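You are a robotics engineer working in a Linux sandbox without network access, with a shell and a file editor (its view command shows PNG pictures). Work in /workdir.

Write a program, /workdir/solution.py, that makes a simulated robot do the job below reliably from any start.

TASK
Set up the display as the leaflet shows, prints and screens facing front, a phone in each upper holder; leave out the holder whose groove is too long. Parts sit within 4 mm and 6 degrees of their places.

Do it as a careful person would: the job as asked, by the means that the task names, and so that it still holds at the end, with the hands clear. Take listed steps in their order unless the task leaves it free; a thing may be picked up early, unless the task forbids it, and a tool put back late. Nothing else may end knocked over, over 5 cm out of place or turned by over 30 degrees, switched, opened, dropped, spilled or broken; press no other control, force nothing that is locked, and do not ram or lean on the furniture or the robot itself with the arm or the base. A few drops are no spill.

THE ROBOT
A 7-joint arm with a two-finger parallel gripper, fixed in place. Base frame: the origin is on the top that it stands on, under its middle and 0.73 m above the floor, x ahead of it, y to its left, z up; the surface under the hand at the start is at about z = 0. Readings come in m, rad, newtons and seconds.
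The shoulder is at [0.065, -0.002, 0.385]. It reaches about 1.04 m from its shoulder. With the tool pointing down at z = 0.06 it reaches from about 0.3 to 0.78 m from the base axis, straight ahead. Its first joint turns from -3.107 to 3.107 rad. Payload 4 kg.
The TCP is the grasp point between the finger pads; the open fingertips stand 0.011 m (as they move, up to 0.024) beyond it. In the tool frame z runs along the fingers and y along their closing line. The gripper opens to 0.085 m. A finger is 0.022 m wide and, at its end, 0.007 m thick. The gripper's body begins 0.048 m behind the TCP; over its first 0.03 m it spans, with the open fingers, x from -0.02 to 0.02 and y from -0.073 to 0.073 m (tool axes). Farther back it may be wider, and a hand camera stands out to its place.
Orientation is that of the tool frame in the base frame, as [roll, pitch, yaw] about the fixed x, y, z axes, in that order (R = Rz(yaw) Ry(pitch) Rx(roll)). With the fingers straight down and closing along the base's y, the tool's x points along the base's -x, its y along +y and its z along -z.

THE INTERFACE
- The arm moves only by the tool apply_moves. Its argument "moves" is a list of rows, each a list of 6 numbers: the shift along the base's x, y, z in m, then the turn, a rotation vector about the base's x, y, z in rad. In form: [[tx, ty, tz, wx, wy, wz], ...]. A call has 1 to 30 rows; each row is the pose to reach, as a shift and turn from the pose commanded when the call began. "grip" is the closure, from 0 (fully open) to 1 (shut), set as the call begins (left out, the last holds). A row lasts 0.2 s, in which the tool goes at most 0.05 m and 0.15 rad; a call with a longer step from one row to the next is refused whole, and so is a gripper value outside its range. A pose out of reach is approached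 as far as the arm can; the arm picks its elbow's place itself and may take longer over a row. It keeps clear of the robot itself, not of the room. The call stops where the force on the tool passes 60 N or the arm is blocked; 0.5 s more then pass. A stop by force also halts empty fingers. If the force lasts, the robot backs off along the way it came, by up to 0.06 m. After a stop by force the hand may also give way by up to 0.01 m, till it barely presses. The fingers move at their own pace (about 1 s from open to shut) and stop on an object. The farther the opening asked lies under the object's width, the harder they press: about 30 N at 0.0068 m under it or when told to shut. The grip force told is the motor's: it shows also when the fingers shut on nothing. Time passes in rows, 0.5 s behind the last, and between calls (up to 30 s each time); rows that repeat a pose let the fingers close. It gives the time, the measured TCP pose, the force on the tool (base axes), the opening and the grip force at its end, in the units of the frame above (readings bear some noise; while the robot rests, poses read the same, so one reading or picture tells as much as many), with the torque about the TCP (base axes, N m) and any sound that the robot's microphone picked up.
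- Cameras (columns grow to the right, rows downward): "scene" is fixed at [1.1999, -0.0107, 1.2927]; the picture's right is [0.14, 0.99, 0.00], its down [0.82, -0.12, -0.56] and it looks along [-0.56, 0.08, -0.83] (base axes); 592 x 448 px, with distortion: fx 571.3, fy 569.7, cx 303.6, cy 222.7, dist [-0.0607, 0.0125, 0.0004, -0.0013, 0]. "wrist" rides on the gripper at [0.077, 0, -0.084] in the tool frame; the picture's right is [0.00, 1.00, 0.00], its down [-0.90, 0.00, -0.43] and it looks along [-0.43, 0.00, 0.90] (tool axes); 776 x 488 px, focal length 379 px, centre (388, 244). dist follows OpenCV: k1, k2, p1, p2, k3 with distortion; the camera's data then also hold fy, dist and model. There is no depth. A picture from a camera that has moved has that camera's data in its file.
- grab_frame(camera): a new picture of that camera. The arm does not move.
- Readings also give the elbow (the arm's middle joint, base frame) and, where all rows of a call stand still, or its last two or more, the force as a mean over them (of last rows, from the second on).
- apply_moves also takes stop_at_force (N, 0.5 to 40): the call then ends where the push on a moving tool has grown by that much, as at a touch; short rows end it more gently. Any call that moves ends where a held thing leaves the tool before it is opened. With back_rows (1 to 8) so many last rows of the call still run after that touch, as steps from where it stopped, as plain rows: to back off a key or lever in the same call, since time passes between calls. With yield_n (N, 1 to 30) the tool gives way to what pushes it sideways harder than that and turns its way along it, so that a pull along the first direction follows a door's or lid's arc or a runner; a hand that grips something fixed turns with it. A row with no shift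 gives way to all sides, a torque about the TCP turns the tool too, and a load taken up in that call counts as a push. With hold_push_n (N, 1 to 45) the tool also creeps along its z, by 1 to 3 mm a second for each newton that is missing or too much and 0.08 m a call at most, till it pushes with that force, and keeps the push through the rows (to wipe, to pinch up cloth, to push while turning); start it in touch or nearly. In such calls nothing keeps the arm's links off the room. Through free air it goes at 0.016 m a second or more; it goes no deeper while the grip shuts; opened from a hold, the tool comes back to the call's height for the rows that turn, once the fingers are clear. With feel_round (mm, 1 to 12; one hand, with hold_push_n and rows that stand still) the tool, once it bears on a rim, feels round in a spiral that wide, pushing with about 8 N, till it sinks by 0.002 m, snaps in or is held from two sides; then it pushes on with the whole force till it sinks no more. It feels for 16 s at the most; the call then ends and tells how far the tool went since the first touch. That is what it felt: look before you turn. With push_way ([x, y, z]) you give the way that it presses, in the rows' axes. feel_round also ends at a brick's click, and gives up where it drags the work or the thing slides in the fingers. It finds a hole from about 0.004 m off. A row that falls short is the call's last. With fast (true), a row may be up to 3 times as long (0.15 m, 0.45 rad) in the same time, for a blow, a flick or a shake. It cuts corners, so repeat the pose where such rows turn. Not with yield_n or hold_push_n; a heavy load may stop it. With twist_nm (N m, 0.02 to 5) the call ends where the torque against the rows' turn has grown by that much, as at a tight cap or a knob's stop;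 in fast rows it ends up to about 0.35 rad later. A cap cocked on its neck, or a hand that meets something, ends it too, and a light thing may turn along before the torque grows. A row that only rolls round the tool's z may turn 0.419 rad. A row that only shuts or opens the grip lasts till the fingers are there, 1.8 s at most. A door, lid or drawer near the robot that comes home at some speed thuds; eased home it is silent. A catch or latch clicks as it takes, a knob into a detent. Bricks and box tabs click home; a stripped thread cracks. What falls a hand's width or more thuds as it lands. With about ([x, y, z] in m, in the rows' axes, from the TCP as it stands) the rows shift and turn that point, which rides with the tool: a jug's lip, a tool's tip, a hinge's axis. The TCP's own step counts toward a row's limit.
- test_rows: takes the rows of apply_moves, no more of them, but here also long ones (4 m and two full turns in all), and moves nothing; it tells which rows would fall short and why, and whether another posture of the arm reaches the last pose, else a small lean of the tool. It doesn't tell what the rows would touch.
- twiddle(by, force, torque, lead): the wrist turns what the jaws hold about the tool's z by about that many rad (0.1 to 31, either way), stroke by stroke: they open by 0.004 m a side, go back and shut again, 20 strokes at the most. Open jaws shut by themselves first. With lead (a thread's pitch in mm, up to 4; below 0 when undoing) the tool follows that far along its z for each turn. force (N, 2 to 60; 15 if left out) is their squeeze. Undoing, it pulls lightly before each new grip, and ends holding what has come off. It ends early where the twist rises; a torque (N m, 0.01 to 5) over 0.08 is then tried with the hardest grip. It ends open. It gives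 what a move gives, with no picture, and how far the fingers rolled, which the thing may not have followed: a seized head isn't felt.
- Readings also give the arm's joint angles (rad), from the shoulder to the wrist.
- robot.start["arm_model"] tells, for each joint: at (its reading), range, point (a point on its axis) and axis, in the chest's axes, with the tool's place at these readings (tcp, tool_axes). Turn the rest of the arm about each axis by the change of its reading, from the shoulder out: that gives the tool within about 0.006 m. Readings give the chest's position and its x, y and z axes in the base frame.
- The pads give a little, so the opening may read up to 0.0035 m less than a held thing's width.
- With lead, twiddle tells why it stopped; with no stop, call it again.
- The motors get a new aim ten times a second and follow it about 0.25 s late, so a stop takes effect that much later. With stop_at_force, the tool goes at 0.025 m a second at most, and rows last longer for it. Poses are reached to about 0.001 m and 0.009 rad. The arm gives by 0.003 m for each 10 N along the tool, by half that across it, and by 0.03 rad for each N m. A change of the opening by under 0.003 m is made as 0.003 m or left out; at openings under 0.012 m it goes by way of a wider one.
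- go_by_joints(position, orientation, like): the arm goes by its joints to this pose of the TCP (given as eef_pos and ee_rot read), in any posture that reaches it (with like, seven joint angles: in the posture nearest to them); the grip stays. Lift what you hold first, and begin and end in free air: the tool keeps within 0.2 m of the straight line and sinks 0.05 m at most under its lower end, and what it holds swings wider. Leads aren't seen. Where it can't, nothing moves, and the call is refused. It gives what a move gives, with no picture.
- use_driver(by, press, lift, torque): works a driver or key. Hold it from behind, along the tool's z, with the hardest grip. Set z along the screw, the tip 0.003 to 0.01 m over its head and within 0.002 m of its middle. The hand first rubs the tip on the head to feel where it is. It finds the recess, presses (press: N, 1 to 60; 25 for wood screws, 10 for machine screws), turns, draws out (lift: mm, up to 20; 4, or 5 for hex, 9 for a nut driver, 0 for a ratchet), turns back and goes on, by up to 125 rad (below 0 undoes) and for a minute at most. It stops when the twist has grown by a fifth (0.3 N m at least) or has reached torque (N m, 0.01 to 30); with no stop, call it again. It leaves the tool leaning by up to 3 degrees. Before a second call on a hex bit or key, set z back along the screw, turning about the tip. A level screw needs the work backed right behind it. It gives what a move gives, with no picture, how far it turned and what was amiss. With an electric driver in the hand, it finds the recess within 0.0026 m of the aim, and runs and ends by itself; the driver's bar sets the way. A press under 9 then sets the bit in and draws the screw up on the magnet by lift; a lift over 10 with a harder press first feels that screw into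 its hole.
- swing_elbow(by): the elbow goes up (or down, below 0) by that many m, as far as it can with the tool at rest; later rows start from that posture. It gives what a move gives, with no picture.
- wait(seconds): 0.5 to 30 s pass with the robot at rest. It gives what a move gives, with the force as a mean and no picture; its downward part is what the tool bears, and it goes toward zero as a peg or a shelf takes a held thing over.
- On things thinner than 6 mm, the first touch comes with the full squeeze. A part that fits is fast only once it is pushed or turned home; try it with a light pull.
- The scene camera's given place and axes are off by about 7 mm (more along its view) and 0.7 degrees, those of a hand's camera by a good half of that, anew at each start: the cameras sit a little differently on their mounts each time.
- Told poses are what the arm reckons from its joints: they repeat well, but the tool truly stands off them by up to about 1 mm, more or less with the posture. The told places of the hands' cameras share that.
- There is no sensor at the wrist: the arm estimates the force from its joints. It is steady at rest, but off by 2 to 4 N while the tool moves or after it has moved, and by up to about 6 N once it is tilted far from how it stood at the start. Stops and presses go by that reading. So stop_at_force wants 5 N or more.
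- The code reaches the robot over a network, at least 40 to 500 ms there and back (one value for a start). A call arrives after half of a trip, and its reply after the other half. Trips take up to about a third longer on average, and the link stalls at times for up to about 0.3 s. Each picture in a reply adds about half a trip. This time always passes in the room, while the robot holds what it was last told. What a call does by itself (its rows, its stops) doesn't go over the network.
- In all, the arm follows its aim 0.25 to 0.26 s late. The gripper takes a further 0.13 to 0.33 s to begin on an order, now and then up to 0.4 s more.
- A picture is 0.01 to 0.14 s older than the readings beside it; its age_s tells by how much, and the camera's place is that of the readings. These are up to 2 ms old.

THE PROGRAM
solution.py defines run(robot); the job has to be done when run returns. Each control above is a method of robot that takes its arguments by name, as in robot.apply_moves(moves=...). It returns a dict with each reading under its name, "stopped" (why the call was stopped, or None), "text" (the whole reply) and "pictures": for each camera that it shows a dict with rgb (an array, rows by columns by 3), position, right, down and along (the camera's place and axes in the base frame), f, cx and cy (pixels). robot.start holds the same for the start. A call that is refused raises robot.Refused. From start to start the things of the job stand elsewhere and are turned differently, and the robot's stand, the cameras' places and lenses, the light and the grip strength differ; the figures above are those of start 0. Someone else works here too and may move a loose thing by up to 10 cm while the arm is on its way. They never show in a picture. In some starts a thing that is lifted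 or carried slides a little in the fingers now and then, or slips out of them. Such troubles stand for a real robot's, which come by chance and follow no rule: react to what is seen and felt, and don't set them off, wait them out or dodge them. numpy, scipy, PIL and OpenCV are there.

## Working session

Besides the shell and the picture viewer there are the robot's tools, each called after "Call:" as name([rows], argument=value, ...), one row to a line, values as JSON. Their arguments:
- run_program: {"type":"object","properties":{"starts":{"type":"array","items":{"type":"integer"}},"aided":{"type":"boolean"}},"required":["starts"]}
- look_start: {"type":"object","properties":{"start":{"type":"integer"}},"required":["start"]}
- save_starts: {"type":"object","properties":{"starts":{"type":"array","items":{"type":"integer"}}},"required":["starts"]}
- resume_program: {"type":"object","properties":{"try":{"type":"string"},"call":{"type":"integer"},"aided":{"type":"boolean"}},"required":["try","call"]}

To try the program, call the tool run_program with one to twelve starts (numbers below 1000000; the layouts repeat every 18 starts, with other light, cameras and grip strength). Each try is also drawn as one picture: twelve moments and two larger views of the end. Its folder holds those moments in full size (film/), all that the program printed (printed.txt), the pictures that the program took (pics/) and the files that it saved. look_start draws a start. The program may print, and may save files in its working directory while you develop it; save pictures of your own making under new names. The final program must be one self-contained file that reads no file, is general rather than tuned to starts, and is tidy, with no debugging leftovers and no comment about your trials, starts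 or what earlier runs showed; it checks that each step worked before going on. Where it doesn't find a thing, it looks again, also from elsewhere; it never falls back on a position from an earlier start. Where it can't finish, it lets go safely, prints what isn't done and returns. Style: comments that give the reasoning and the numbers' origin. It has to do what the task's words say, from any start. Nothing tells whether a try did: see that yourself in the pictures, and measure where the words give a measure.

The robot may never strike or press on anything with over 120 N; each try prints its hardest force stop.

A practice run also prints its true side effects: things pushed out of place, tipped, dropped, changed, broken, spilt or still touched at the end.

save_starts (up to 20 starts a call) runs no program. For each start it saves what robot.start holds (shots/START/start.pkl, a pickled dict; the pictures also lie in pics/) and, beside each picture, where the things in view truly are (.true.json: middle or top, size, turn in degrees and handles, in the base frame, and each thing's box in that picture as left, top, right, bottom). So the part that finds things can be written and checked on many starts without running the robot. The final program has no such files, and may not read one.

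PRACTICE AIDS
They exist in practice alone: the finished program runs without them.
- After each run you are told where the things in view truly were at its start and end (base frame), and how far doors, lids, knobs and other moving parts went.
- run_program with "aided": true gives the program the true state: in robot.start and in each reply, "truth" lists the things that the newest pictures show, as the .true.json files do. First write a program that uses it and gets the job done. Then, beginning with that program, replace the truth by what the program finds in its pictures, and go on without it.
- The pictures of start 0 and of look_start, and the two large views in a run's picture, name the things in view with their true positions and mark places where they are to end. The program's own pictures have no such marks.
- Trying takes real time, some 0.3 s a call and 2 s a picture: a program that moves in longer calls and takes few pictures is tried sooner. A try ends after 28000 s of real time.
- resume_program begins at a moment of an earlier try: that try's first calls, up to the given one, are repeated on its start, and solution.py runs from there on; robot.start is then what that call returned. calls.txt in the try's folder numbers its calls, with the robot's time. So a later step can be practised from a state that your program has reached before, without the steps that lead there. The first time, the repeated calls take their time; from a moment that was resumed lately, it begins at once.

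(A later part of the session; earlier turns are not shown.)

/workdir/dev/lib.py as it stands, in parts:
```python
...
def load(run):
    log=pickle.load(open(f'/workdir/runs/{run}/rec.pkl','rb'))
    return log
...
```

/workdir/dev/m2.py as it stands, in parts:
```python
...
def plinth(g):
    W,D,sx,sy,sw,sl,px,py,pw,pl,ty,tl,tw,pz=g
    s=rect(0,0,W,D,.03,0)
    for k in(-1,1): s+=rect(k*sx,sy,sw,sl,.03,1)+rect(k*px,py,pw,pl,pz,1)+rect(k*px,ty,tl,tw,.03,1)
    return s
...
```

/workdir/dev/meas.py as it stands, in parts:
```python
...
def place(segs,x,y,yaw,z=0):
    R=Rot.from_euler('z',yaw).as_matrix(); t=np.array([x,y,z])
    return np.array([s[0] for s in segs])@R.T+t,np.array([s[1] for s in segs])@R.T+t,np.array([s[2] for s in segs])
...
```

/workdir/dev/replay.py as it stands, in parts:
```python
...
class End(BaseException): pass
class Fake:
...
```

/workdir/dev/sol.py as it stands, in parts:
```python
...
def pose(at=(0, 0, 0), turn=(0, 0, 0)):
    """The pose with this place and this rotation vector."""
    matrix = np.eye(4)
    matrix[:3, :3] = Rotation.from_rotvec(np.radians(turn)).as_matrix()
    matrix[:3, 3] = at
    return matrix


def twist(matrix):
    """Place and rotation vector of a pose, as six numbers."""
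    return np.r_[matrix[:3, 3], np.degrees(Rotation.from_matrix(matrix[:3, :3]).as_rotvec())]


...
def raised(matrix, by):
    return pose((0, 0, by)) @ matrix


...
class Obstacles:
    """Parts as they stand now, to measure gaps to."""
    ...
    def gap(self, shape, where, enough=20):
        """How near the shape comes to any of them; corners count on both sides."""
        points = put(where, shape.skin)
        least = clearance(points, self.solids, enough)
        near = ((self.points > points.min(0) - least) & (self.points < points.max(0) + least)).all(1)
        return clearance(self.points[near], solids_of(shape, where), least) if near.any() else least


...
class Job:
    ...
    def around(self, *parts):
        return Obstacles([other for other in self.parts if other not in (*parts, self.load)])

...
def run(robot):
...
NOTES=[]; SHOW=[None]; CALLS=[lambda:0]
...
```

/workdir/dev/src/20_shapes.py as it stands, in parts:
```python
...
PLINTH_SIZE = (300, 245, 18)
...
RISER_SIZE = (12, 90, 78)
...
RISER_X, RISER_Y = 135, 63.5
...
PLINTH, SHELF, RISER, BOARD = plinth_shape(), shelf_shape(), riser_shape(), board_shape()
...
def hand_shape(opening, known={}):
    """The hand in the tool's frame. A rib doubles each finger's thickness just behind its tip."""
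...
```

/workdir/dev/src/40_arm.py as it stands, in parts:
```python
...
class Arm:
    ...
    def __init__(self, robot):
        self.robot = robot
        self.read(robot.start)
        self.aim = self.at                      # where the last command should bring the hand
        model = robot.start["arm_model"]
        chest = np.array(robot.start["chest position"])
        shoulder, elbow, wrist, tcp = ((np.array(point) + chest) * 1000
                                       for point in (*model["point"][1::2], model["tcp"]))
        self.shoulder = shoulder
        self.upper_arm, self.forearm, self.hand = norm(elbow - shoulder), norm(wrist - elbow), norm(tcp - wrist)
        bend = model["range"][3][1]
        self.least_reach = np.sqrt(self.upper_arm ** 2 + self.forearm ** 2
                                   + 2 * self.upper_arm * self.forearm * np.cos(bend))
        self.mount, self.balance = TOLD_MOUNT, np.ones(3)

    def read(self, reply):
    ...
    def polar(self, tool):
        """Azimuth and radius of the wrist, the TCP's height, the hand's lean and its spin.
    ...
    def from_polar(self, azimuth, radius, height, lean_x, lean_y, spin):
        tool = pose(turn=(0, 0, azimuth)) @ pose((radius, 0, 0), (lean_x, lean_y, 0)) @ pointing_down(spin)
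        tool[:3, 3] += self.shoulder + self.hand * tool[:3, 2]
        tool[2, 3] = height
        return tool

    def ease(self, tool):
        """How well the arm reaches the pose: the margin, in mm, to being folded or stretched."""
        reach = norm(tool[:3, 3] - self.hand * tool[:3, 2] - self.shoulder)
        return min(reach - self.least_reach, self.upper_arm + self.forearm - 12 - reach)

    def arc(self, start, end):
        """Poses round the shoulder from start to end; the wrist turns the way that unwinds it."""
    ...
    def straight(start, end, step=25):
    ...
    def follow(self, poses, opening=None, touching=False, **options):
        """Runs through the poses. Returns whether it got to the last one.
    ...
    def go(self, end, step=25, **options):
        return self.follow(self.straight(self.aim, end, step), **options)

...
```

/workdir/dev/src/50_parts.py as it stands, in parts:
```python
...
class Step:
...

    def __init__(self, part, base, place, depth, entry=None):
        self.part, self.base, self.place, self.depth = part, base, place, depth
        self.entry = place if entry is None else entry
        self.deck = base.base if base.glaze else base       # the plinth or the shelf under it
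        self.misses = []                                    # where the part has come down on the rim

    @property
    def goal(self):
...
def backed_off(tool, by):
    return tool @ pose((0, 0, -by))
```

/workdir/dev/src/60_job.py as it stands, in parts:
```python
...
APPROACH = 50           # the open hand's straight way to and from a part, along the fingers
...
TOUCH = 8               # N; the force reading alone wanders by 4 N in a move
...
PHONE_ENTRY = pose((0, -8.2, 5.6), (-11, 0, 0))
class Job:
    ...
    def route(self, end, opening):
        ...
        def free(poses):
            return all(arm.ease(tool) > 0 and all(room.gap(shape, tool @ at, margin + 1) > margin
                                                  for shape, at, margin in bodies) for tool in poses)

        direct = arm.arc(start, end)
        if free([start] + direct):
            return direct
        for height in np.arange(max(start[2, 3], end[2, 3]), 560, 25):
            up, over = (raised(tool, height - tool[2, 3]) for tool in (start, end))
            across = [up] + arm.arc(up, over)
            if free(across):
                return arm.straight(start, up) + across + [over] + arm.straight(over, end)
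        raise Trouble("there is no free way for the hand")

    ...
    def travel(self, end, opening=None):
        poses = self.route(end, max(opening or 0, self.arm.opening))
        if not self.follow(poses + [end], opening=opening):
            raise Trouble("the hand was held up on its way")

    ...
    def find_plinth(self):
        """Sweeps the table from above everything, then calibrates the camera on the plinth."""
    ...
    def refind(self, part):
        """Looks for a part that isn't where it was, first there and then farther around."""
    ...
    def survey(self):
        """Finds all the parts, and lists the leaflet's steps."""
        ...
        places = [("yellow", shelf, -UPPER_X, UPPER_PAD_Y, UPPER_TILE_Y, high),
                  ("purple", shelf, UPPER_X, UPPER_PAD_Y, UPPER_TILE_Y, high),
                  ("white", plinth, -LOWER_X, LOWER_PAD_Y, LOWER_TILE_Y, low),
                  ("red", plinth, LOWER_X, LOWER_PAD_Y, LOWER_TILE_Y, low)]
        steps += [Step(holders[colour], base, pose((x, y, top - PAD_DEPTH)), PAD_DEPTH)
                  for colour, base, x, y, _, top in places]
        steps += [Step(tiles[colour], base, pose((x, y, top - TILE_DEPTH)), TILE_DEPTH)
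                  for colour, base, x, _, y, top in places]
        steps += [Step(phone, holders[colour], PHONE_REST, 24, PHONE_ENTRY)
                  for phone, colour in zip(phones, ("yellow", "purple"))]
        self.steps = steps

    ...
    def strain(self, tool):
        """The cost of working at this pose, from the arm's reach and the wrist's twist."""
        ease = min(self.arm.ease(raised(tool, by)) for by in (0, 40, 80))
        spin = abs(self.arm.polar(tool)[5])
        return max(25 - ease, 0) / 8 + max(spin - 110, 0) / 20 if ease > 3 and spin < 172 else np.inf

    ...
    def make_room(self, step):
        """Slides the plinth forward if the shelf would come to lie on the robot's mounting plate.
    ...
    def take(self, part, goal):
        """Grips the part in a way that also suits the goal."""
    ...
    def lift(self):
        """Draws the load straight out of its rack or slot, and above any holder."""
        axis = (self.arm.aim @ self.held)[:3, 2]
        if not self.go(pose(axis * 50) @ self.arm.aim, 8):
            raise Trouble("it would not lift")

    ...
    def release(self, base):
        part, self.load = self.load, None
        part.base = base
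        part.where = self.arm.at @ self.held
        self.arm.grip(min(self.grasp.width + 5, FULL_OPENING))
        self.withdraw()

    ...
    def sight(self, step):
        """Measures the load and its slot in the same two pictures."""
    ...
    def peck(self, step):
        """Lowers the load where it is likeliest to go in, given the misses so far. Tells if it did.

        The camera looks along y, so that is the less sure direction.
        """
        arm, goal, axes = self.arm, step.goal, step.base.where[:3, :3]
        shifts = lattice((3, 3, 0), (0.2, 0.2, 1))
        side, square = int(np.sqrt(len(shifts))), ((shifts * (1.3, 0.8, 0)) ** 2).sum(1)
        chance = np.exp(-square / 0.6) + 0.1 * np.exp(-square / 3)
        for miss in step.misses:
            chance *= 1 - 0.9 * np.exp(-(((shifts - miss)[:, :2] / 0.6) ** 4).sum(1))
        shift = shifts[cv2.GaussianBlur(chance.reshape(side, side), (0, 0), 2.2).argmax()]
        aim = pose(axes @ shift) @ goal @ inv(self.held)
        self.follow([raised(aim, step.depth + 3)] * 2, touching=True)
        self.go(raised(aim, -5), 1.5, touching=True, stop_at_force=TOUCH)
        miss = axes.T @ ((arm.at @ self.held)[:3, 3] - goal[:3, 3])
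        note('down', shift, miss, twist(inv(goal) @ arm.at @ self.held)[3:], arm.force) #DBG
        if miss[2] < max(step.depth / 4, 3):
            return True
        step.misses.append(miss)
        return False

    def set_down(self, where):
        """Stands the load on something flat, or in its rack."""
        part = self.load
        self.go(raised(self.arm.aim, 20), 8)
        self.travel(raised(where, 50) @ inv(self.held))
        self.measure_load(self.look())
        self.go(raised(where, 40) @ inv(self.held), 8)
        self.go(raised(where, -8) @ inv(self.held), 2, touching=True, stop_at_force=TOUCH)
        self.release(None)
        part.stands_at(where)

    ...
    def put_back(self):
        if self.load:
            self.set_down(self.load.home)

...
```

```bash
cd /workdir; cat dev/note.py | head -40; echo; grep -n -E "slid|grasp|gripped|held|down|TROUBLE|rests|fit plinth|STOP" runs/024_start12/notes.txt | head -120 | cut -c1-170
```

```text
NOTES=[]; SHOW=[None]; CALLS=[lambda:0]
def note(*a,items=None,views=None):
    def f(x):
        if isinstance(x,(float,np.floating)): return f'{x:.2f}'
        if isinstance(x,np.ndarray): return '['+' '.join(f'{v:.2f}' if abs(v)<10 else f'{v:.1f}' for v in x.ravel())+']'
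        return str(x)
    NOTES.append(f'{CALLS[0]()} '+' '.join(f(x) for x in a))
    if SHOW[0]: SHOW[0](NOTES[-1],items,views)

22:32 slid 22 [0.25 -5.85 0.00 0.00 -0.01 -0.05]
23:32 grasp riser 0.00 [0.00 0.00 74.0] -90.00 0.00
25:38 gripped 12.10 [-1.70 -0.10 1.00] [0.09 0.29 -0.88 0.02 -0.39 -0.14]
26:42 held riser [0.07 0.12 0.09 0.08 0.14 -0.09] 0.95 93
27:44 held riser [-0.02 0.15 -0.01 0.00 0.09 0.04] 0.99 92
28:44 fit plinth [-0.58 0.23 0.14 -0.01 0.00 -0.16] 0.96 254
29:47 down [0.00 0.00 0.00] [-0.01 0.69 11.0] [0.17 0.12 -0.04] [-0.50 0.70 -2.00]
30:47 TROUBLE riser it missed its place
31:50 held riser [-0.28 0.03 -0.02 0.00 -0.06 0.12] 0.67 91
32:56 grasp riser 0.00 [0.00 0.00 74.0] -90.00 0.00
34:62 gripped 12.10 [-2.30 0.40 1.70] [-0.12 -0.30 -0.20 -0.01 0.26 -0.01]
35:66 held riser [-0.32 0.15 -0.21 0.03 -0.13 -0.09] 0.92 100
36:68 held riser [0.05 0.10 -0.17 0.03 -0.01 0.04] 0.98 93
37:68 fit plinth [-0.15 -0.29 0.33 0.03 0.04 0.06] 1.00 257
38:71 down [0.00 -0.40 0.00] [-0.09 -1.43 12.8] [-0.44 0.09 -0.09] [0.00 -0.30 -0.80]
39:71 TROUBLE riser it missed its place
40:74 held riser [0.27 0.02 0.01 -0.12 0.12 0.12] 0.76 92
41:80 grasp riser 0.00 [0.00 0.00 74.0] -90.00 0.00
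43:86 gripped 12.10 [-0.90 0.40 -0.30] [0.43 -0.07 -0.16 0.09 0.06 0.01]
44:90 held riser [-0.33 0.15 -0.06 0.09 -0.12 -0.09] 0.93 93
45:92 held riser [0.01 0.05 -0.02 0.05 -0.01 -0.01] 0.98 92
46:92 fit plinth [0.21 -0.18 0.16 0.01 0.02 0.13] 1.00 255
47:95 down [0.00 -0.20 0.00] [0.27 0.18 12.1] [0.09 -0.12 -0.01] [-0.70 0.30 -1.70]
48:95 TROUBLE riser it missed its place
49:98 held riser [-0.09 0.05 0.81 -0.02 -0.02 0.17] 0.69 92
50:104 grasp riser 0.00 [0.00 0.00 74.0] -90.00 0.00
52:110 gripped 12.10 [-1.30 0.00 -0.60] [0.28 0.04 0.46 0.04 0.06 0.06]
53:114 held riser [0.30 0.08 16.8 -0.11 0.07 0.24] 0.51 98
54:116 held riser [0.75 0.03 6.50 0.02 0.16 -0.02] 0.95 91
55:116 fit plinth [0.00 -0.06 0.19 0.05 0.01 -0.09] 0.92 262
56:119 down [-0.20 -0.40 0.00] [-0.21 -0.12 12.7] [-0.01 -0.02 -0.06] [-2.20 -0.20 1.20]
57:119 TROUBLE riser it missed its place
58:122 held riser [0.11 0.30 0.10 0.02 0.01 -0.14] 0.84 96
59:128 grasp riser 0.00 [0.00 0.00 74.0] -90.00 0.00
61:134 gripped 12.10 [-1.50 -0.10 -0.80] [0.68 0.33 -0.17 0.01 0.02 -0.07]
62:138 held riser [-0.32 0.18 0.07 0.09 -0.07 -0.08] 0.93 93
63:140 held riser [-0.06 0.06 0.08 0.01 0.02 -0.01] 0.98 92
64:140 fit plinth [0.09 0.10 -0.31 0.00 0.02 0.09] 0.96 255
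65:143 down [0.20 -0.60 0.00] [-0.07 -0.21 12.5] [-0.03 -0.15 0.05] [-1.50 0.40 -0.70]
66:143 TROUBLE riser it missed its place
67:146 held riser [0.40 -0.09 0.07 -0.03 0.16 0.05] 0.77 99
68:152 grasp riser 0.00 [0.00 0.00 74.0] -90.00 0.00
70:158 gripped 12.10 [-1.20 -0.40 1.20] [-0.28 0.07 -0.06 0.09 -0.09 0.15]
71:162 held riser [-0.08 0.18 -0.17 0.09 -0.09 -0.09] 0.95 92
72:164 held riser [0.05 0.05 -0.09 0.02 0.00 0.02] 0.98 93
73:164 fit plinth [0.09 0.02 0.13 0.00 -0.02 -0.02] 0.91 262
74:167 down [0.40 -0.80 0.00] [0.78 -0.41 12.4] [0.01 -0.16 -0.07] [0.00 0.70 -1.50]
75:167 TROUBLE riser it missed its place
76:170 held riser [0.25 -0.06 0.02 -0.09 0.11 0.04] 0.75 93
77:176 grasp riser 0.00 [0.00 0.00 74.0] -90.00 0.00
79:182 gripped 12.10 [-0.70 0.80 -0.40] [0.32 -0.02 -0.28 -0.15 -0.04 0.26]
80:186 held riser [-0.33 0.19 0.06 0.10 -0.06 -0.08] 0.94 93
81:188 held riser [-0.07 0.06 0.09 -0.00 0.01 0.00] 0.98 93
82:188 fit plinth [-0.13 -0.08 -0.24 0.01 0.02 -0.01] 0.94 259
83:191 down [-0.20 1.20 0.00] [0.08 0.91 0.07] [0.08 0.19 0.06] [-1.70 0.60 -1.20]
84:195 fit plinth [0.33 0.39 -0.10 -0.05 -0.02 -0.27] 0.97 122
86:195 rests riser [-0.83 0.57 0.19 -0.06 0.31 0.55] [0.88 0.64]
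87:195 grasp riser 0.00 [0.00 0.00 74.0] -90.00 0.00
89:202 gripped 12.10 [-0.40 1.40 0.30] [-0.07 0.45 0.28 0.04 0.00 -0.30]
90:204 STOP stopped in row 6: the held thing left the tool; the commanded pose is now the measured one
92:205 TROUBLE riser it slipped out of the fingers
95:211 grasp riser 0.00 [0.00 0.00 74.0] -90.00 0.00
97:218 gripped 12.10 [0.10 1.10 0.90] [0.15 -0.18 -0.12 0.09 -0.05 0.14]
98:221 held riser [-0.32 0.33 -0.13 0.11 -0.12 -0.14] 0.97 92
99:223 held riser [0.05 0.09 -0.06 0.07 0.01 0.03] 0.99 82
100:223 fit plinth [-0.44 -0.27 0.19 0.02 0.01 0.12] 0.99 252
101:226 down [0.00 0.00 0.00] [-0.09 -0.07 8.96] [-0.34 0.01 -0.11] [-0.40 1.80 -2.10]
102:226 TROUBLE riser it missed its place
103:229 held riser [0.08 0.18 0.99 -0.07 0.10 0.18] 0.61 93
104:235 grasp riser 0.00 [0.00 0.00 74.0] -90.00 0.00
106:241 gripped 12.10 [0.10 1.20 -0.50] [-0.53 0.23 0.30 0.07 0.05 0.16]
107:245 held riser [-0.09 0.38 -0.00 0.11 -0.06 -0.14] 0.79 86
108:247 held riser [0.22 0.04 -0.03 0.11 -0.05 0.03] 0.99 82
109:247 fit plinth [0.04 -0.08 -0.16 -0.02 -0.04 -0.01] 1.00 251
110:250 down [0.00 0.60 0.00] [0.14 0.93 -0.12] [0.08 -0.05 0.37] [-0.40 2.60 0.60]
111:254 fit plinth [0.21 -0.18 -0.15 -0.00 -0.00 0.09] 0.85 130
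113:254 rests riser [-0.21 0.76 -0.15 0.06 -0.04 0.53] [0.77 0.54]
114:254 grasp shelf 0.00 [-0.00 -0.00 38.4] 180.00 0.00
116:261 gripped 28.10 [0.10 0.40 0.80] [-0.59 -0.71 0.16 -0.04 0.05 -0.11]
117:265 held shelf [0.08 0.63 -0.20 0.05 -0.06 0.07] 0.92 194
118:267 held shelf [0.02 0.04 -0.03 0.06 -0.03 0.03] 0.92 194
119:267 fit plinth [0.20 0.79 0.20 -0.02 0.01 0.00] 1.00 319
120:270 down [0.00 0.00 0.00] [-0.23 0.20 -0.14] [0.26 -0.02 -0.17] [-1.00 0.50 -1.20]
121:274 fit plinth [-0.43 0.19 0.34 -0.01 0.01 0.01] 0.99 179
123:274 rests shelf [-0.45 -0.87 -0.55 -0.04 0.13 -0.07] [1.10 0.15]
124:274 grasp sign 0.00 [-0.00 -0.00 84.5] -90.00 0.00
126:281 gripped 79.90 [-0.90 1.50 0.40] [0.47 -0.01 -0.48 0.00 -0.11 0.07]
127:284 held sign [-0.60 0.46 -0.15 0.01 0.10 -0.04] 0.97 272
128:286 held sign [-0.10 0.03 0.11 0.04 0.21 0.03] 0.99 263
130:289 down [0.00 0.00 0.00] [-0.11 -1.02 -0.06] [-0.30 -0.06 0.13] [-1.20 1.40 -0.20]
133:293 rests sign [-0.42 0.91 0.30 5.27 -0.12 -0.04] [3.71 5.27]
134:293 grasp sign 0.00 [-0.00 -0.00 84.5] -90.00 0.00
136:299 gripped 79.90 [0.00 2.10 -0.70] [0.24 -0.71 -0.29 0.18 0.32 0.31]
140:304 rests sign [-0.30 0.30 -0.08 -0.22 -0.09 0.05] [0.63 0.25]
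141:304 grasp yellow holder 7.06 [-12.0 -0.60 25.6] 180.00 4.00
143:311 gripped 74.00 [-0.40 1.40 2.10] [0.08 -0.56 -0.03 -0.30 0.11 0.01]
144:315 held yellow holder [-0.92 0.04 0.06 -0.10 0.08 -0.04] 0.81 210
145:317 held yellow holder [-0.07 -0.10 0.06 -0.06 -0.01 -0.09] 0.72 210
147:320 down [0.00 0.00 0.00] [-0.05 -0.24 -0.76] [-0.16 -0.17 -0.04] [-0.40 1.30 0.70]
150:324 rests yellow holder [-1.40 -0.84 0.18 -0.21 -0.27 0.37] [1.69 0.50]
151:324 grasp purple holder 3.44 [1.71 -0.68 26.7] 0.70 10.76
153:331 gripped 74.00 [0.30 0.70 -0.40] [-0.13 -0.42 -0.13 0.34 0.23 -0.04]
154:335 held purple holder [0.39 0.63 -0.29 -0.02 0.19 -0.10] 0.77 217
155:337 held purple holder [0.27 -0.20 -0.14 -0.05 0.03 0.16] 0.80 217
157:340 down [0.00 0.00 0.00] [0.37 -0.65 0.02] [0.09 0.07 0.15] [-0.60 0.00 -0.50]
160:344 rests purple holder [0.51 -0.69 0.02 0.35 0.09 0.30] [0.98 0.47]
161:344 grasp white holder 1.37 [0.00 10.0 25.5] -90.00 0.00
163:350 gripped 59.60 [-1.60 0.70 1.20] [-0.36 -0.33 0.05 0.04 0.13 0.03]
164:353 held white holder [-0.31 0.51 0.15 0.11 -0.29 -0.17] 0.84 161
165:355 held white holder [-0.10 0.12 0.11 0.09 -0.24 -0.25] 0.83 161
166:355 fit plinth [-0.22 -0.47 -0.32 -0.01 0.00 -0.02] 0.94 440
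167:358 down [0.00 0.00 0.00] [-0.62 -0.98 -0.56] [0.02 -0.30 0.14] [-1.50 1.50 -0.10]
168:362 fit plinth [0.31 0.07 0.05 -0.03 0.01 0.02] 0.93 244
170:362 rests white holder [0.02 -1.10 -0.96 0.09 -0.15 -0.18] [1.49 0.25]
171:362 grasp red holder 2.82 [0.00 10.0 25.5] -90.00 0.00
173:369 gripped 59.60 [0.50 2.00 0.40] [-0.06 0.16 0.48 0.06 -0.45 -0.08]
174:373 held red holder [0.17 0.60 -0.72 -0.16 -0.32 0.08] 0.57 194
175:375 held red holder [0.40 -0.08 -0.44 -0.09 -0.31 0.07] 0.58 195
176:375 fit plinth [-0.05 -0.06 0.02 -0.00 -0.00 -0.02] 0.99 348
177:378 down [0.00 0.00 0.00] [-0.02 -0.27 -0.16] [0.21 -0.02 -0.37] [-1.10 -0.80 0.40]
```

```bash
cd /workdir; grep -n -E "slid|grasp|gripped|held|down|TROUBLE|rests|fit plinth|STOP" runs/024_start10/notes.txt | head -60 | cut -c1-170; echo; tail -32 runs/024_start15/notes.txt | cut -c1-170
```

```text
21:24 grasp riser 0.12 [0.00 -1.05 73.9] -90.00 6.00
23:30 gripped 11.90 [-1.20 2.00 1.10] [-0.03 -0.44 0.09 -0.15 0.20 -0.31]
24:33 held riser [0.01 0.19 -0.99 -0.01 -0.08 0.27] 0.92 135
25:35 held riser [-0.03 -0.18 0.07 0.08 0.11 0.02] 0.95 126
26:35 fit plinth [-0.27 0.28 0.08 -0.02 -0.01 -0.03] 0.99 232
27:38 down [0.00 0.00 0.00] [0.05 0.36 11.7] [0.12 -0.02 0.06] [-2.10 -1.50 -0.30]
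28:38 TROUBLE riser it missed its place
29:41 held riser [0.48 0.09 0.26 -0.07 0.17 0.07] 0.66 135
30:47 grasp riser 0.12 [0.00 -1.05 73.9] -90.00 6.00
32:53 gripped 11.90 [0.10 0.80 0.50] [0.16 -0.11 0.13 0.12 0.15 0.17]
33:57 held riser [-0.16 0.09 -0.12 -0.07 -0.06 0.26] 0.86 126
34:59 held riser [0.19 -0.14 -0.06 0.01 -0.04 -0.03] 0.88 126
35:59 fit plinth [-0.05 0.02 0.08 -0.02 -0.01 -0.00] 0.99 234
36:62 down [0.00 -0.60 0.00] [0.23 -0.49 12.1] [0.03 -0.01 -0.00] [0.00 0.00 -0.40]
37:62 TROUBLE riser it missed its place
38:65 held riser [0.16 0.12 -0.12 -0.03 0.06 0.12] 0.81 126
39:71 grasp riser 0.12 [0.00 -1.05 73.9] -90.00 6.00
41:77 gripped 11.90 [0.10 -0.20 -0.10] [0.09 -0.13 0.34 -0.28 -0.15 0.05]
42:81 held riser [0.01 0.23 0.16 0.02 0.03 0.16] 0.92 135
43:83 held riser [0.07 -0.15 0.04 0.12 0.07 -0.03] 0.89 126
44:83 fit plinth [0.01 -0.05 0.02 -0.02 -0.00 -0.00] 0.99 234
45:86 down [-0.40 -0.40 0.00] [-0.22 -1.03 10.1] [-0.15 -0.21 -0.36] [-0.60 1.00 -1.40]
46:86 TROUBLE riser it missed its place
47:89 held riser [-0.04 0.13 -0.15 -0.05 -0.00 0.11] 0.66 135
48:95 grasp riser 0.12 [0.00 -1.05 73.9] -90.00 6.00
50:101 gripped 11.90 [0.60 -0.40 -0.20] [-0.31 -0.36 0.59 -0.18 -0.09 0.08]
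51:105 held riser [0.06 0.14 0.02 -0.04 -0.02 0.29] 0.76 126
52:107 held riser [0.11 -0.16 -0.00 0.03 0.06 -0.04] 0.81 126
53:107 fit plinth [-0.13 -0.03 0.13 -0.01 -0.00 0.00] 0.98 235
54:110 down [-0.40 0.20 0.00] [0.38 -0.01 -0.55] [-0.07 -0.06 0.09] [-0.20 0.70 0.30]
55:114 fit plinth [0.18 -0.07 -0.05 -0.02 0.01 0.01] 0.96 96
57:114 rests riser [0.01 0.48 -0.27 0.14 -0.02 0.21] [0.46 0.26]
58:114 grasp riser 0.00 [0.00 0.00 74.0] -90.00 0.00
60:121 gripped 11.90 [0.30 0.50 0.30] [0.37 0.13 0.55 -0.26 0.39 0.10]
61:124 held riser [-0.46 0.08 -0.11 0.12 -0.04 0.00] 0.72 136
62:126 held riser [-0.24 0.13 -0.02 0.09 -0.18 -0.02] 0.86 136
63:126 fit plinth [0.25 0.21 0.14 -0.00 0.01 -0.02] 0.99 239
64:129 down [0.00 0.00 0.00] [-0.37 -0.27 -0.57] [0.03 -0.00 0.09] [-1.10 0.30 -1.00]
65:133 fit plinth [0.18 -0.43 -0.09 0.02 0.02 0.06] 0.96 100
67:133 rests riser [-0.12 0.27 -0.32 0.18 -0.11 0.10] [0.40 0.23]
68:133 grasp shelf 0.00 [-0.00 -0.00 38.4] 180.00 0.00
70:139 gripped 27.90 [0.10 0.70 1.40] [0.04 0.28 0.24 0.12 0.06 0.11]
71:143 held shelf [-0.24 0.13 -0.59 -0.03 -0.17 0.13] 0.89 206
72:145 held shelf [0.17 0.02 -0.24 -0.08 -0.06 0.03] 0.89 205
73:145 fit plinth [0.03 0.36 -0.14 0.01 0.01 -0.06] 0.99 302
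74:148 down [0.00 0.00 0.00] [0.01 -0.63 0.06] [-0.20 -0.15 -0.16] [0.40 -0.40 -2.30]
75:152 fit plinth [0.23 -0.37 -0.31 0.02 0.02 -0.03] 0.99 172
77:152 rests shelf [-0.31 -0.54 0.37 0.03 -0.04 0.03] [0.73 0.06]
78:152 grasp sign 0.00 [-0.00 -0.00 84.5] -90.00 0.00
80:159 gripped 79.90 [0.60 0.50 0.10] [0.49 -0.02 -0.49 -0.12 0.13 -0.46]
81:162 held sign [-0.54 0.03 -0.04 0.06 -0.01 0.31] 0.98 272
82:164 held sign [-0.06 0.05 0.10 0.03 0.16 0.16] 0.98 272
84:167 down [0.00 0.00 0.00] [0.21 0.81 -0.05] [0.23 -0.02 0.07] [-0.40 -0.70 1.60]
87:171 rests sign [0.08 0.65 -0.21 -0.10 -0.07 -0.01] [0.77 0.12]
88:171 grasp yellow holder 5.92 [-1.71 -0.68 26.7] 179.30 10.76
90:178 gripped 74.10 [0.90 1.50 -0.20] [-0.15 -0.32 -0.14 -0.10 -0.06 0.32]
91:182 held yellow holder [-0.01 -0.29 0.18 -0.16 0.13 -0.10] 0.76 220
92:184 held yellow holder [0.71 -0.09 -0.25 -0.14 -0.02 -0.19] 0.71 220
94:187 down [0.00 0.00 0.00] [-0.12 0.46 -0.61] [0.30 0.21 0.15] [0.50 0.90 -1.50]
97:191 rests yellow holder [-0.26 0.18 -0.05 0.26 0.07 0.48] [0.25 0.55]

50 gripped 11.90 [-0.20 0.40 1.60] [-0.29 -0.23 0.09 -0.12 0.23 -0.05]
53 held riser [0.19 -0.07 -0.03 0.13 -0.04 -0.04] 0.91 127
55 held riser [0.38 0.16 -0.06 0.09 -0.01 0.02] 0.95 127
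55 fit plinth [-0.99 0.46 -0.03 -0.02 -0.01 0.01] 0.94 170
58 down [0.00 0.00 0.00] [0.13 -0.52 0.30] [0.01 -0.03 0.03] [0.70 -1.00 1.00]
62 fit plinth [-0.35 -0.18 0.07 -0.00 0.01 0.00] 0.92 61
62 fit riser [-0.41 0.70 0.14 0.04 0.04 -0.08] 0.99 118
62 rests riser [-0.28 0.18 0.44 0.05 0.01 -0.05] [0.54 0.07]
62 grasp shelf 5.26 [-11.7 -0.00 40.7] 180.00 30.00
62 TROUBLE shelf there is no free way for the hand
62 grasp shelf 5.26 [-11.7 -0.00 40.7] 180.00 30.00
62 TROUBLE shelf there is no free way for the hand
62 grasp shelf 5.26 [-11.7 -0.00 40.7] 180.00 30.00
62 TROUBLE shelf there is no free way for the hand
62 grasp shelf 5.26 [-11.7 -0.00 40.7] 180.00 30.00
62 TROUBLE shelf there is no free way for the hand
62 grasp shelf 5.26 [-11.7 -0.00 40.7] 180.00 30.00
62 TROUBLE shelf there is no free way for the hand
62 grasp shelf 5.26 [-11.7 -0.00 40.7] 180.00 30.00
62 TROUBLE shelf there is no free way for the hand
62 grasp shelf 5.26 [-11.7 -0.00 40.7] 180.00 30.00
62 TROUBLE shelf there is no free way for the hand
62 grasp shelf 5.26 [-11.7 -0.00 40.7] 180.00 30.00
62 TROUBLE shelf there is no free way for the hand
62 grasp shelf 5.26 [-11.7 -0.00 40.7] 180.00 30.00
62 TROUBLE shelf there is no free way for the hand
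62 grasp shelf 5.26 [-11.7 -0.00 40.7] 180.00 30.00
62 TROUBLE shelf there is no free way for the hand
62 grasp shelf 5.26 [-11.7 -0.00 40.7] 180.00 30.00
62 TROUBLE shelf there is no free way for the hand
62 grasp shelf 5.26 [-11.7 -0.00 40.7] 180.00 30.00
62 TROUBLE shelf there is no free way for the hand
```

```bash
cd /workdir/dev; cat lib.py replay.py; cat offplan.py; cat exp3.py; tail -5 ../runs/024_start15/calls.txt | cut -c1-200
```

```text
import pickle, sys, time, json, glob
sys.path.insert(0,'/workdir/dev')
from sol import *
import sol
np.set_printoptions(suppress=True,precision=2,linewidth=200)
def load(run):
    log=pickle.load(open(f'/workdir/runs/{run}/rec.pkl','rb'))
    return log
def pic(p): return dict(p,rgb=cv2.imdecode(p['rgb'],1))
def views_of(log,mount=TOLD_MOUNT,balance=(1,1,1)):
    out=[];w=85
    for i,(n,kw,r) in enumerate(log):
        if 'width' in r: w=r['width']*1000
        if n=='grab_frame' and 'wrist' in r.get('pictures',{}):
            v=View(pic(r["pictures"]["wrist"]),w,mount,balance); v.index=i; v.raw=pic(r['pictures']['wrist'])['rgb']; v.truth=r.get('truth'); out.append(v)
    return out
def truekit(s):
    import cam
    o,K=cam.kit(s); M=np.eye(4); M[:3,:3]=K; M[:3,3]=o*1000; return M
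def draw(view,items,scale=2,img=None):
    im=cv2.resize(view.raw[:,:,::-1].copy(),None,fx=scale,fy=scale,interpolation=cv2.INTER_CUBIC) if img is None else img
    for shape,where,col in items:
        if len(shape.edges):
            px=edge_samples(view,shape,where).pixels
            for p in px: cv2.circle(im,tuple(np.round(((p+.5)*scale-.5)*16).astype(int)),12,col,-1,cv2.LINE_AA,4)
        else:
            for c in shape.corners:
                h=cv2.convexHull(np.round(((view.project(put(where,c))+.5)*scale-.5)*16).astype(np.int32))
                cv2.polylines(im,[h],True,col,1,cv2.LINE_AA,4)
    return im
def crop(im,c,w,h,scale=1):
    x=int(np.clip(c[0]*scale-w/2,0,max(0,im.shape[1]-w)));y=int(np.clip(c[1]*scale-h/2,0,max(0,im.shape[0]-h)))
    o=im[y:y+h,x:x+w]
    return cv2.copyMakeBorder(o,0,h-o.shape[0],0,w-o.shape[1],cv2.BORDER_CONSTANT)
def sheet(ims,cols,out='/tmp/a.png'):
    ims=list(ims)
    while len(ims)%cols: ims.append(ims[0]*0)
    cv2.imwrite(out,np.vstack([np.hstack(ims[i:i+cols]) for i in range(0,len(ims),cols)]))
"""replay.py run [regex] [cols] [scale]: replays a recorded run through the present code; draws notes that match"""
import re
from lib import *
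class End(BaseException): pass
class Fake:
    class Refused(Exception): pass
    def __init__(s,log): s.log=log; s.i=0; s.start=s.fat(log[0][2])
    def fat(s,r):
        r=dict(r)
        if r.get('pictures'): r['pictures']={c:pic(p) for c,p in r['pictures'].items()}
        return r
    def __getattr__(s,name):
        def call(**kw):
            if s.i+1>=len(s.log): raise End('log over')
            n,k,r=s.log[s.i+1]
            if n!=name:
                if name=='test_rows': return {'every row is in reach':True}
                if name=='apply_moves' and s.last is not None and s.loose: return s.last
                if s.loose:
                    while s.log[s.i+1][0]!=name:
                        s.i+=1
                        if s.i+1>=len(s.log): raise End('log over')
                    n,k,r=s.log[s.i+1]
                else: raise End(f'call {s.i+1}: {name} for {n}')
            s.i+=1
            if 'refused' in r: raise s.Refused(r['refused'])
            if name=='apply_moves': s.last=r
            return s.fat(r)
        return call
    last=None; loose=True
_init=View.__init__
def init(self,p,*a,**k): _init(self,p,*a,**k); self.raw=p['rgb']
View.__init__=init
def overlay(v,items,scale,size):
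    im=draw(v,[(p.shape,w,(0,255,0)) for p,w in items],scale)
    p,w=items[0]; c=v.project(put(w,np.concatenate(p.shape.corners))); c=np.clip(c,0,(776,488)); c=(c.min(0)+c.max(0))/2
    return crop(im,c,*size,scale)
if __name__=='__main__':
    f=Fake(load(sys.argv[1])); sol.CALLS[0]=lambda:f.i
    pat=sys.argv[2] if len(sys.argv)>2 else '$^'; cols=int(sys.argv[3]) if len(sys.argv)>3 else 3; scale=float(sys.argv[4]) if len(sys.argv)>4 else 1.2
    stop=int(sys.argv[5]) if len(sys.argv)>5 else 1e9
    ims=[]
    def show(t,items,views):
        if f.i>stop: raise End('stop')
        if re.search(pat,t):
            print(t)
            for v in views or []:
                im=overlay(v,items,scale,(1560//cols,int(1560//cols*.8))) if items else cv2.resize(v.raw[:,:,::-1],(1560//cols,int(1560//cols*.8)))
                cv2.putText(im,t[:30],(3,14),0,.5,(0,255,255),1); ims.append(im)
    sol.SHOW[0]=show
    t0=time.time()
    try: sol.run(f)
    except End as e: print('END',e)
    print('cpu',round(time.time()-t0))
    if ims: sheet(ims,cols)
from lib import *
class R:
    def __init__(s,st): s.start=st
def make(s):
    st=pickle.load(open(f'/workdir/shots/{s}/start.pkl','rb')); job=Job(R(st)); K=truekit(s)@pose((0,0,12))
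    T={t['name']:t for f in ('scene','wrist') for t in json.load(open(f'/workdir/shots/{s}/pics/000_{f}.true.json'))['things']}
    pl=job.plinth=job.add('plinth',PLINTH,K); b=job.board=job.add('board',BOARD,K@pose((0,-20,0))); job.add('room',ROOM,np.eye(4),pl)
    risers=[job.add('riser',RISER,pose((x,y,0)),b) for x,y in RISER_RACKS]; sign=job.add('sign',SIGN,pose((*SIGN_RACK,0)),b)
    tiles={c:job.add(c+' tile',TILE,pose((x,y,0)),b) for c,(x,y) in zip(('white','red','yellow','purple'),TILE_RACKS)}
    phones=[job.add('phone',PHONE,pose((x,y,0)),b) for x,y in PHONE_RACKS]
    nom={'yellow':(210,-18),'red':(390,-18),'white':(210,-128),'purple':(300,-128),'long yellow':(390,-124)}
    def W(n,dy,d):
        if n not in T: return K@d
        t=T[n]; return pose((t['centre'][0]*1e3,t['centre'][1]*1e3,12),(0,0,t['yaw']+dy))
    H={c:job.add(c+' holder',LONG_HOLDER if 'long' in c else HOLDER,W(c+' phone holder',90,pose((*nom[c],0))),colour=c.split()[-1]) for c in nom}
    shelf=job.add('shelf',SHELF,W('display shelf',0,pose((-368,-20,0),(0,0,90))))
    low,high=18,12; foot=low-RISER_DEPTH
    steps=[Step(r,pl,pose((sd*RISER_X,RISER_Y,foot)),RISER_DEPTH) for r,sd in zip(risers[::-1],(1,-1))]
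    steps+=[Step(shelf,pl,pose((0,RISER_Y,foot+78)),11),Step(sign,shelf,pose((0,0,34-SIGN_DEPTH)),SIGN_DEPTH)]
    places=[("yellow",shelf,-85,12,-46,high),("purple",shelf,85,12,-46,high),("white",pl,-60,-50,-108,low),("red",pl,60,-50,-108,low)]
    steps+=[Step(H[c],b_,pose((x,y,t-3)),3) for c,b_,x,y,_,t in places]+[Step(tiles[c],b_,pose((x,y,t-8)),8) for c,b_,x,_,y,t in places]
    steps+=[Step(p,H[c],pose((0,-10,6.5),(-PHONE_LEAN,0,0)),22) for p,c in zip(phones,('yellow','purple'))]
    return job,steps
def desc(g):
    z=g.tool[:3,2]; c=put(g.tool,(0,0,fingertip(g.width)))
    return f'w{g.width} y{c[1]:.0f} h{heading_of(g.tool):.0f} f{np.degrees(np.arcsin(z[1])):.0f} r{-np.degrees(np.arcsin(z[0])):.0f}'
if __name__=='__main__':
  for s in map(int,sys.argv[1:]):
    job,steps=make(s); t0=time.time(); out=[]
    for st in steps:
        goal=st.base.where@st.place; g,c=job.choose_grasp(st.part,st.part.where,goal)
        if c>3:
            g2,c2=job.choose_grasp(st.part,goal,goal)
            out.append(f'{st.part.name}: {c:.1f} {desc(g) if g else None} (goal only {c2/2:.1f} {desc(g2) if g2 else None})')
        if st.part.glaze and c>10:
            job.take=job.lift=lambda *a:None; job.set_down=lambda w:None; job.restage(st.part,goal,c); out.append(sol.NOTES[-1])
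        st.part.base=st.base; st.part.place=st.place
    print(s,round(time.time()-t0),'\n    '.join(out),flush=True)
def _run(robot):
    arm=Arm(robot); K=pose((259.5,223.4,12),(0,0,134.9))
    def rep(tag):
        r=robot.apply_moves(moves=[[0]*6]*2); arm.read(r)
        print(tag,put(inv(K)@arm.at,(0,0,11)),K[:3,:3].T@arm.force,[(t['name'][-6:],put(inv(K),np.array(t['centre'])*1e3),t['yaw'],t['tilt']) for t in r['truth'] if 'plinth' in t['name'] or 'board' in t['name']])
    T=lambda x,y,z:K@pose((x,y,z))@pointing_down(-90,0)@pose((0,0,-11))
    t=T(0,-70,150); print(arm.ease(t),arm.ease(T(0,-70,8)))
    arm.follow(arm.arc(arm.aim,t),opening=85); arm.look()
    arm.go(T(0,-70,35)); arm.go(T(0,-70,8),1.5,touching=True,stop_at_force=8); rep('down'); arm.look()
    z=put(inv(K)@arm.at,(0,0,11))[2]-0.5
    for y in (-76,-82,-90,-100):
        arm.go(T(0,y,z),2,touching=True,stop_at_force=25); rep(f'push {bool(arm.stopped)}')
    arm.go(pose(K[:3,:3]@(0,4,0))@arm.at,4); arm.go(raised(arm.aim,150)); arm.look(); rep('end')
59 128.5 s apply_moves
60 129.3 s apply_moves
61 131.3 s apply_moves
62 131.3 s grab_frame
63 140.1 s apply_moves
```

```bash
cd /workdir/dev; cat > t19.py <<'EOF'
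from replay import *
f=Fake(load('024_start15')); sol.CALLS[0]=lambda:f.i
orig=Job.route
def route(self,end,opening):
    try: return orig(self,end,opening)
    except Trouble:
        arm=self.arm; start=arm.aim; room=self.around()
        print('start',twist(start),arm.polar(start),arm.ease(start)); print('end',twist(end),arm.polar(end),arm.ease(end))
        for h in np.arange(max(start[2,3],end[2,3]),560,25):
            up,over=(raised(t,h-t[2,3]) for t in (start,end)); ac=[up]+arm.arc(up,over)
            print(round(h),'ease',round(min(arm.ease(t) for t in ac)),round(arm.ease(up)),'gaps',{p.name:round(g) for p in self.parts if (g:=min(Obstacles([p]).gap(hand_shape(opening),t,17) for t in ac))<16})
        raise End('x')
Job.route=route
try: sol.run(f)
except End: pass
EOF
python3 t19.py
```

```text
start [ 241.26 -160.36  139.61  178.82    0.03  -18.67] [-31.96 291.58 139.61  -6.48  10.    31.98] 53.974043830136054
end [ 399.51 -484.53   95.02 -164.67   -4.47   43.61] [-46.7  721.84  95.02 -15.62  26.93  49.81] 0.9304540579015566
140 ease 1 54 gaps {'riser': 12, 'sign': 2}
165 ease 0 60 gaps {}
190 ease -2 68 gaps {}
215 ease -5 77 gaps {}
240 ease -9 88 gaps {}
265 ease -13 101 gaps {}
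290 ease -18 115 gaps {}
315 ease -24 130 gaps {}
340 ease -31 146 gaps {}
365 ease -39 163 gaps {}
390 ease -47 181 gaps {}
415 ease -56 199 gaps {}
440 ease -66 218 gaps {}
465 ease -77 238 gaps {}
490 ease -88 222 gaps {}
515 ease -100 201 gaps {}
540 ease -112 181 gaps {}
```

```bash
cd /workdir/dev; python3 - <<'EOF'
import re
def sub(f,a,b):
    s=open(f).read(); assert s.count(a)==1,(f,a,s.count(a)); open(f,'w').write(s.replace(a,b))
sub('src/50_parts.py','''        self.deck = base.base if base.glaze else base       # the plinth or the shelf under it
        self.misses = []                                    # where the part has come down on the rim

''','''        self.deck = deck or base        # the plinth or the shelf under it
        self.misses = []                # where the part has come down on the rim

''')
sub('src/50_parts.py','depth, entry=None):','depth, entry=None, deck=None):')
sub('src/60_job.py','PHONE_REST, 24, PHONE_ENTRY)','PHONE_REST, 24, PHONE_ENTRY, shelf)')
sub('src/40_arm.py','''        self.mount, self.balance = TOLD''','''        self.most_reach = self.upper_arm + self.forearm - 12        # with the elbow still a little bent
        self.mount, self.balance = TOLD''')
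sub('src/40_arm.py','''        return min(reach - self.least_reach, self.upper_arm + self.forearm - 12 - reach)
''','''        return min(reach - self.least_reach, self.most_reach - reach)

    def in_reach(self, tool):
        """The pose, shifted to or from the shoulder's axis as far as the arm needs."""
        polar, height = self.polar(tool), (tool[:3, 3] - self.hand * tool[:3, 2] - self.shoulder)[2]
        polar[1] = np.clip(polar[1], *np.sqrt(np.maximum(np.square([self.least_reach, self.most_reach]) - height ** 2, 0)))
        return self.from_polar(*polar)
''')
sub('src/60_job.py','''            return all(arm.ease(tool) > 0 and all(room.gap(shape, tool @ at, margin + 1) > margin
                                                  for shape, at, margin in bodies) for tool in poses)

        direct = arm.arc(start, end)
        if free([start] + direct):
            return direct
        for height in np.arange(max(start[2, 3], end[2, 3]), 560, 25):
            up, over = (raised(tool, height - tool[2, 3]) for tool in (start, end))
            across = [up] + arm.arc(up, over)
            if free(across):
                return arm.straight(start, up) + across + [over] + arm.straight(over, end)
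''','''            return all(room.gap(shape, arm.in_reach(tool) @ at, margin + 1) > margin
                       for tool in poses for shape, at, margin in bodies)

        direct = arm.arc(start, end)
        if free([start] + direct):
            return direct
        for height in np.arange(max(start[2, 3], end[2, 3]), 560, 25):
            up, over = (raised(tool, height - tool[2, 3]) for tool in (start, end))
            across = [up] + arm.arc(up, over)
            if free(across):
                return arm.straight(start, up) + across + [over] + arm.straight(over, end)
''')
sub('src/60_job.py','''        poses = self.route(end, max(opening or 0, self.arm.opening))
''','''        poses = [self.arm.in_reach(tool) for tool in self.route(end, max(opening or 0, self.arm.opening))]
''')
sub('src/60_job.py','''        ease = min(self.arm.ease(raised(tool, by)) for by in (0, 40, 80))
''','''        ease = min(self.arm.ease(each) for each in (tool, raised(tool, 40), raised(tool, 80), backed_off(tool, APPROACH)))
''')
sub('src/60_job.py','''        aim = pose(axes @ shift) @ goal @ inv(self.held)
        self.follow([raised(aim, step.depth + 3)] * 2, touching=True)
        self.go(raised(aim, -5), 1.5, touching=True, stop_at_force=TOUCH)
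''','''        aim = pose(axes @ shift) @ goal
        if step.part.shape is RISER:
            self.hook_in(raised(aim, step.depth))
        else:
            self.follow([raised(aim, step.depth + 3) @ inv(self.held)] * 2, touching=True)
        self.go(raised(aim, -5) @ inv(self.held), 1.5, touching=True, stop_at_force=TOUCH)
''')
sub('src/60_job.py','''    def set_down(self, where):
''','''    def hook_in(self, mouth):
        """Starts a riser into its slot by its front edge, which has room anywhere along it.

        The edge is rubbed from side to side till it drops in, and is drawn against the slot's
        front wall. When the riser is then set upright, its back edge clears the other wall.
        """
        edge = pose((0, -RISER_SIZE[1] / 2, 0))
        way = ((0, 2, 3, 3), (0, 2, -1.5, 3), (1.5, 2, -1.5, 3), (-1.5, 2, -1.5, 3), (0, 2, -3, 3),     # x, y, z, lean
               (0, -1.2, -3, 3), (0, -1.2, -3, 0), (0, 0, -5, 0))
        poses = [mouth @ edge @ pose(place, (lean, 0, 0)) @ inv(self.held @ edge) for *place, lean in way]
        self.follow([tool for tool in poses for _ in range(3)], touching=True, stop_at_force=2 * TOUCH)

    def set_down(self, where):
''')
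EOF
cat > exp4.py <<'EOF'
def _run(robot):
    job=Job(robot); job.find_plinth(); job.survey(); job.make_room(job.steps[2])
    for step,errs in zip(job.steps[:2],([(0,0),(0,1),(0,-1),(0.9,0),(-0.9,0),(0,2)],[(0,0),(0,-1.5),(1.3,0.5),(-1.3,-0.5)])):
        for ex,ey in errs:
            try:
                job.take(step.part,step.goal); job.lift(); job.sight(step); step.misses=[]
                keep=step.entry; step.entry=keep@pose((ex,ey,0)); ok=job.peck(step); step.entry=keep
                print('err',ex,ey,'ok',ok,NOTES[-1],job.arm.stopped is not None,[n[:60] for n in NOTES[-3:-1] if 'STOP' in n])
                if ok:
                    job.release(step.base); step.part.place=step.place
                else: job.set_down(job.plinth.where @ pose((step.place[0, 3] / 2, RISER_Y - 15, PLINTH_SIZE[2])))
            except Trouble as t: print(t); job.put_back(); step.part.lost and job.refind(step.part)
EOF
python3 build.py hook.py exp4.py
```

```text
(no output)
```

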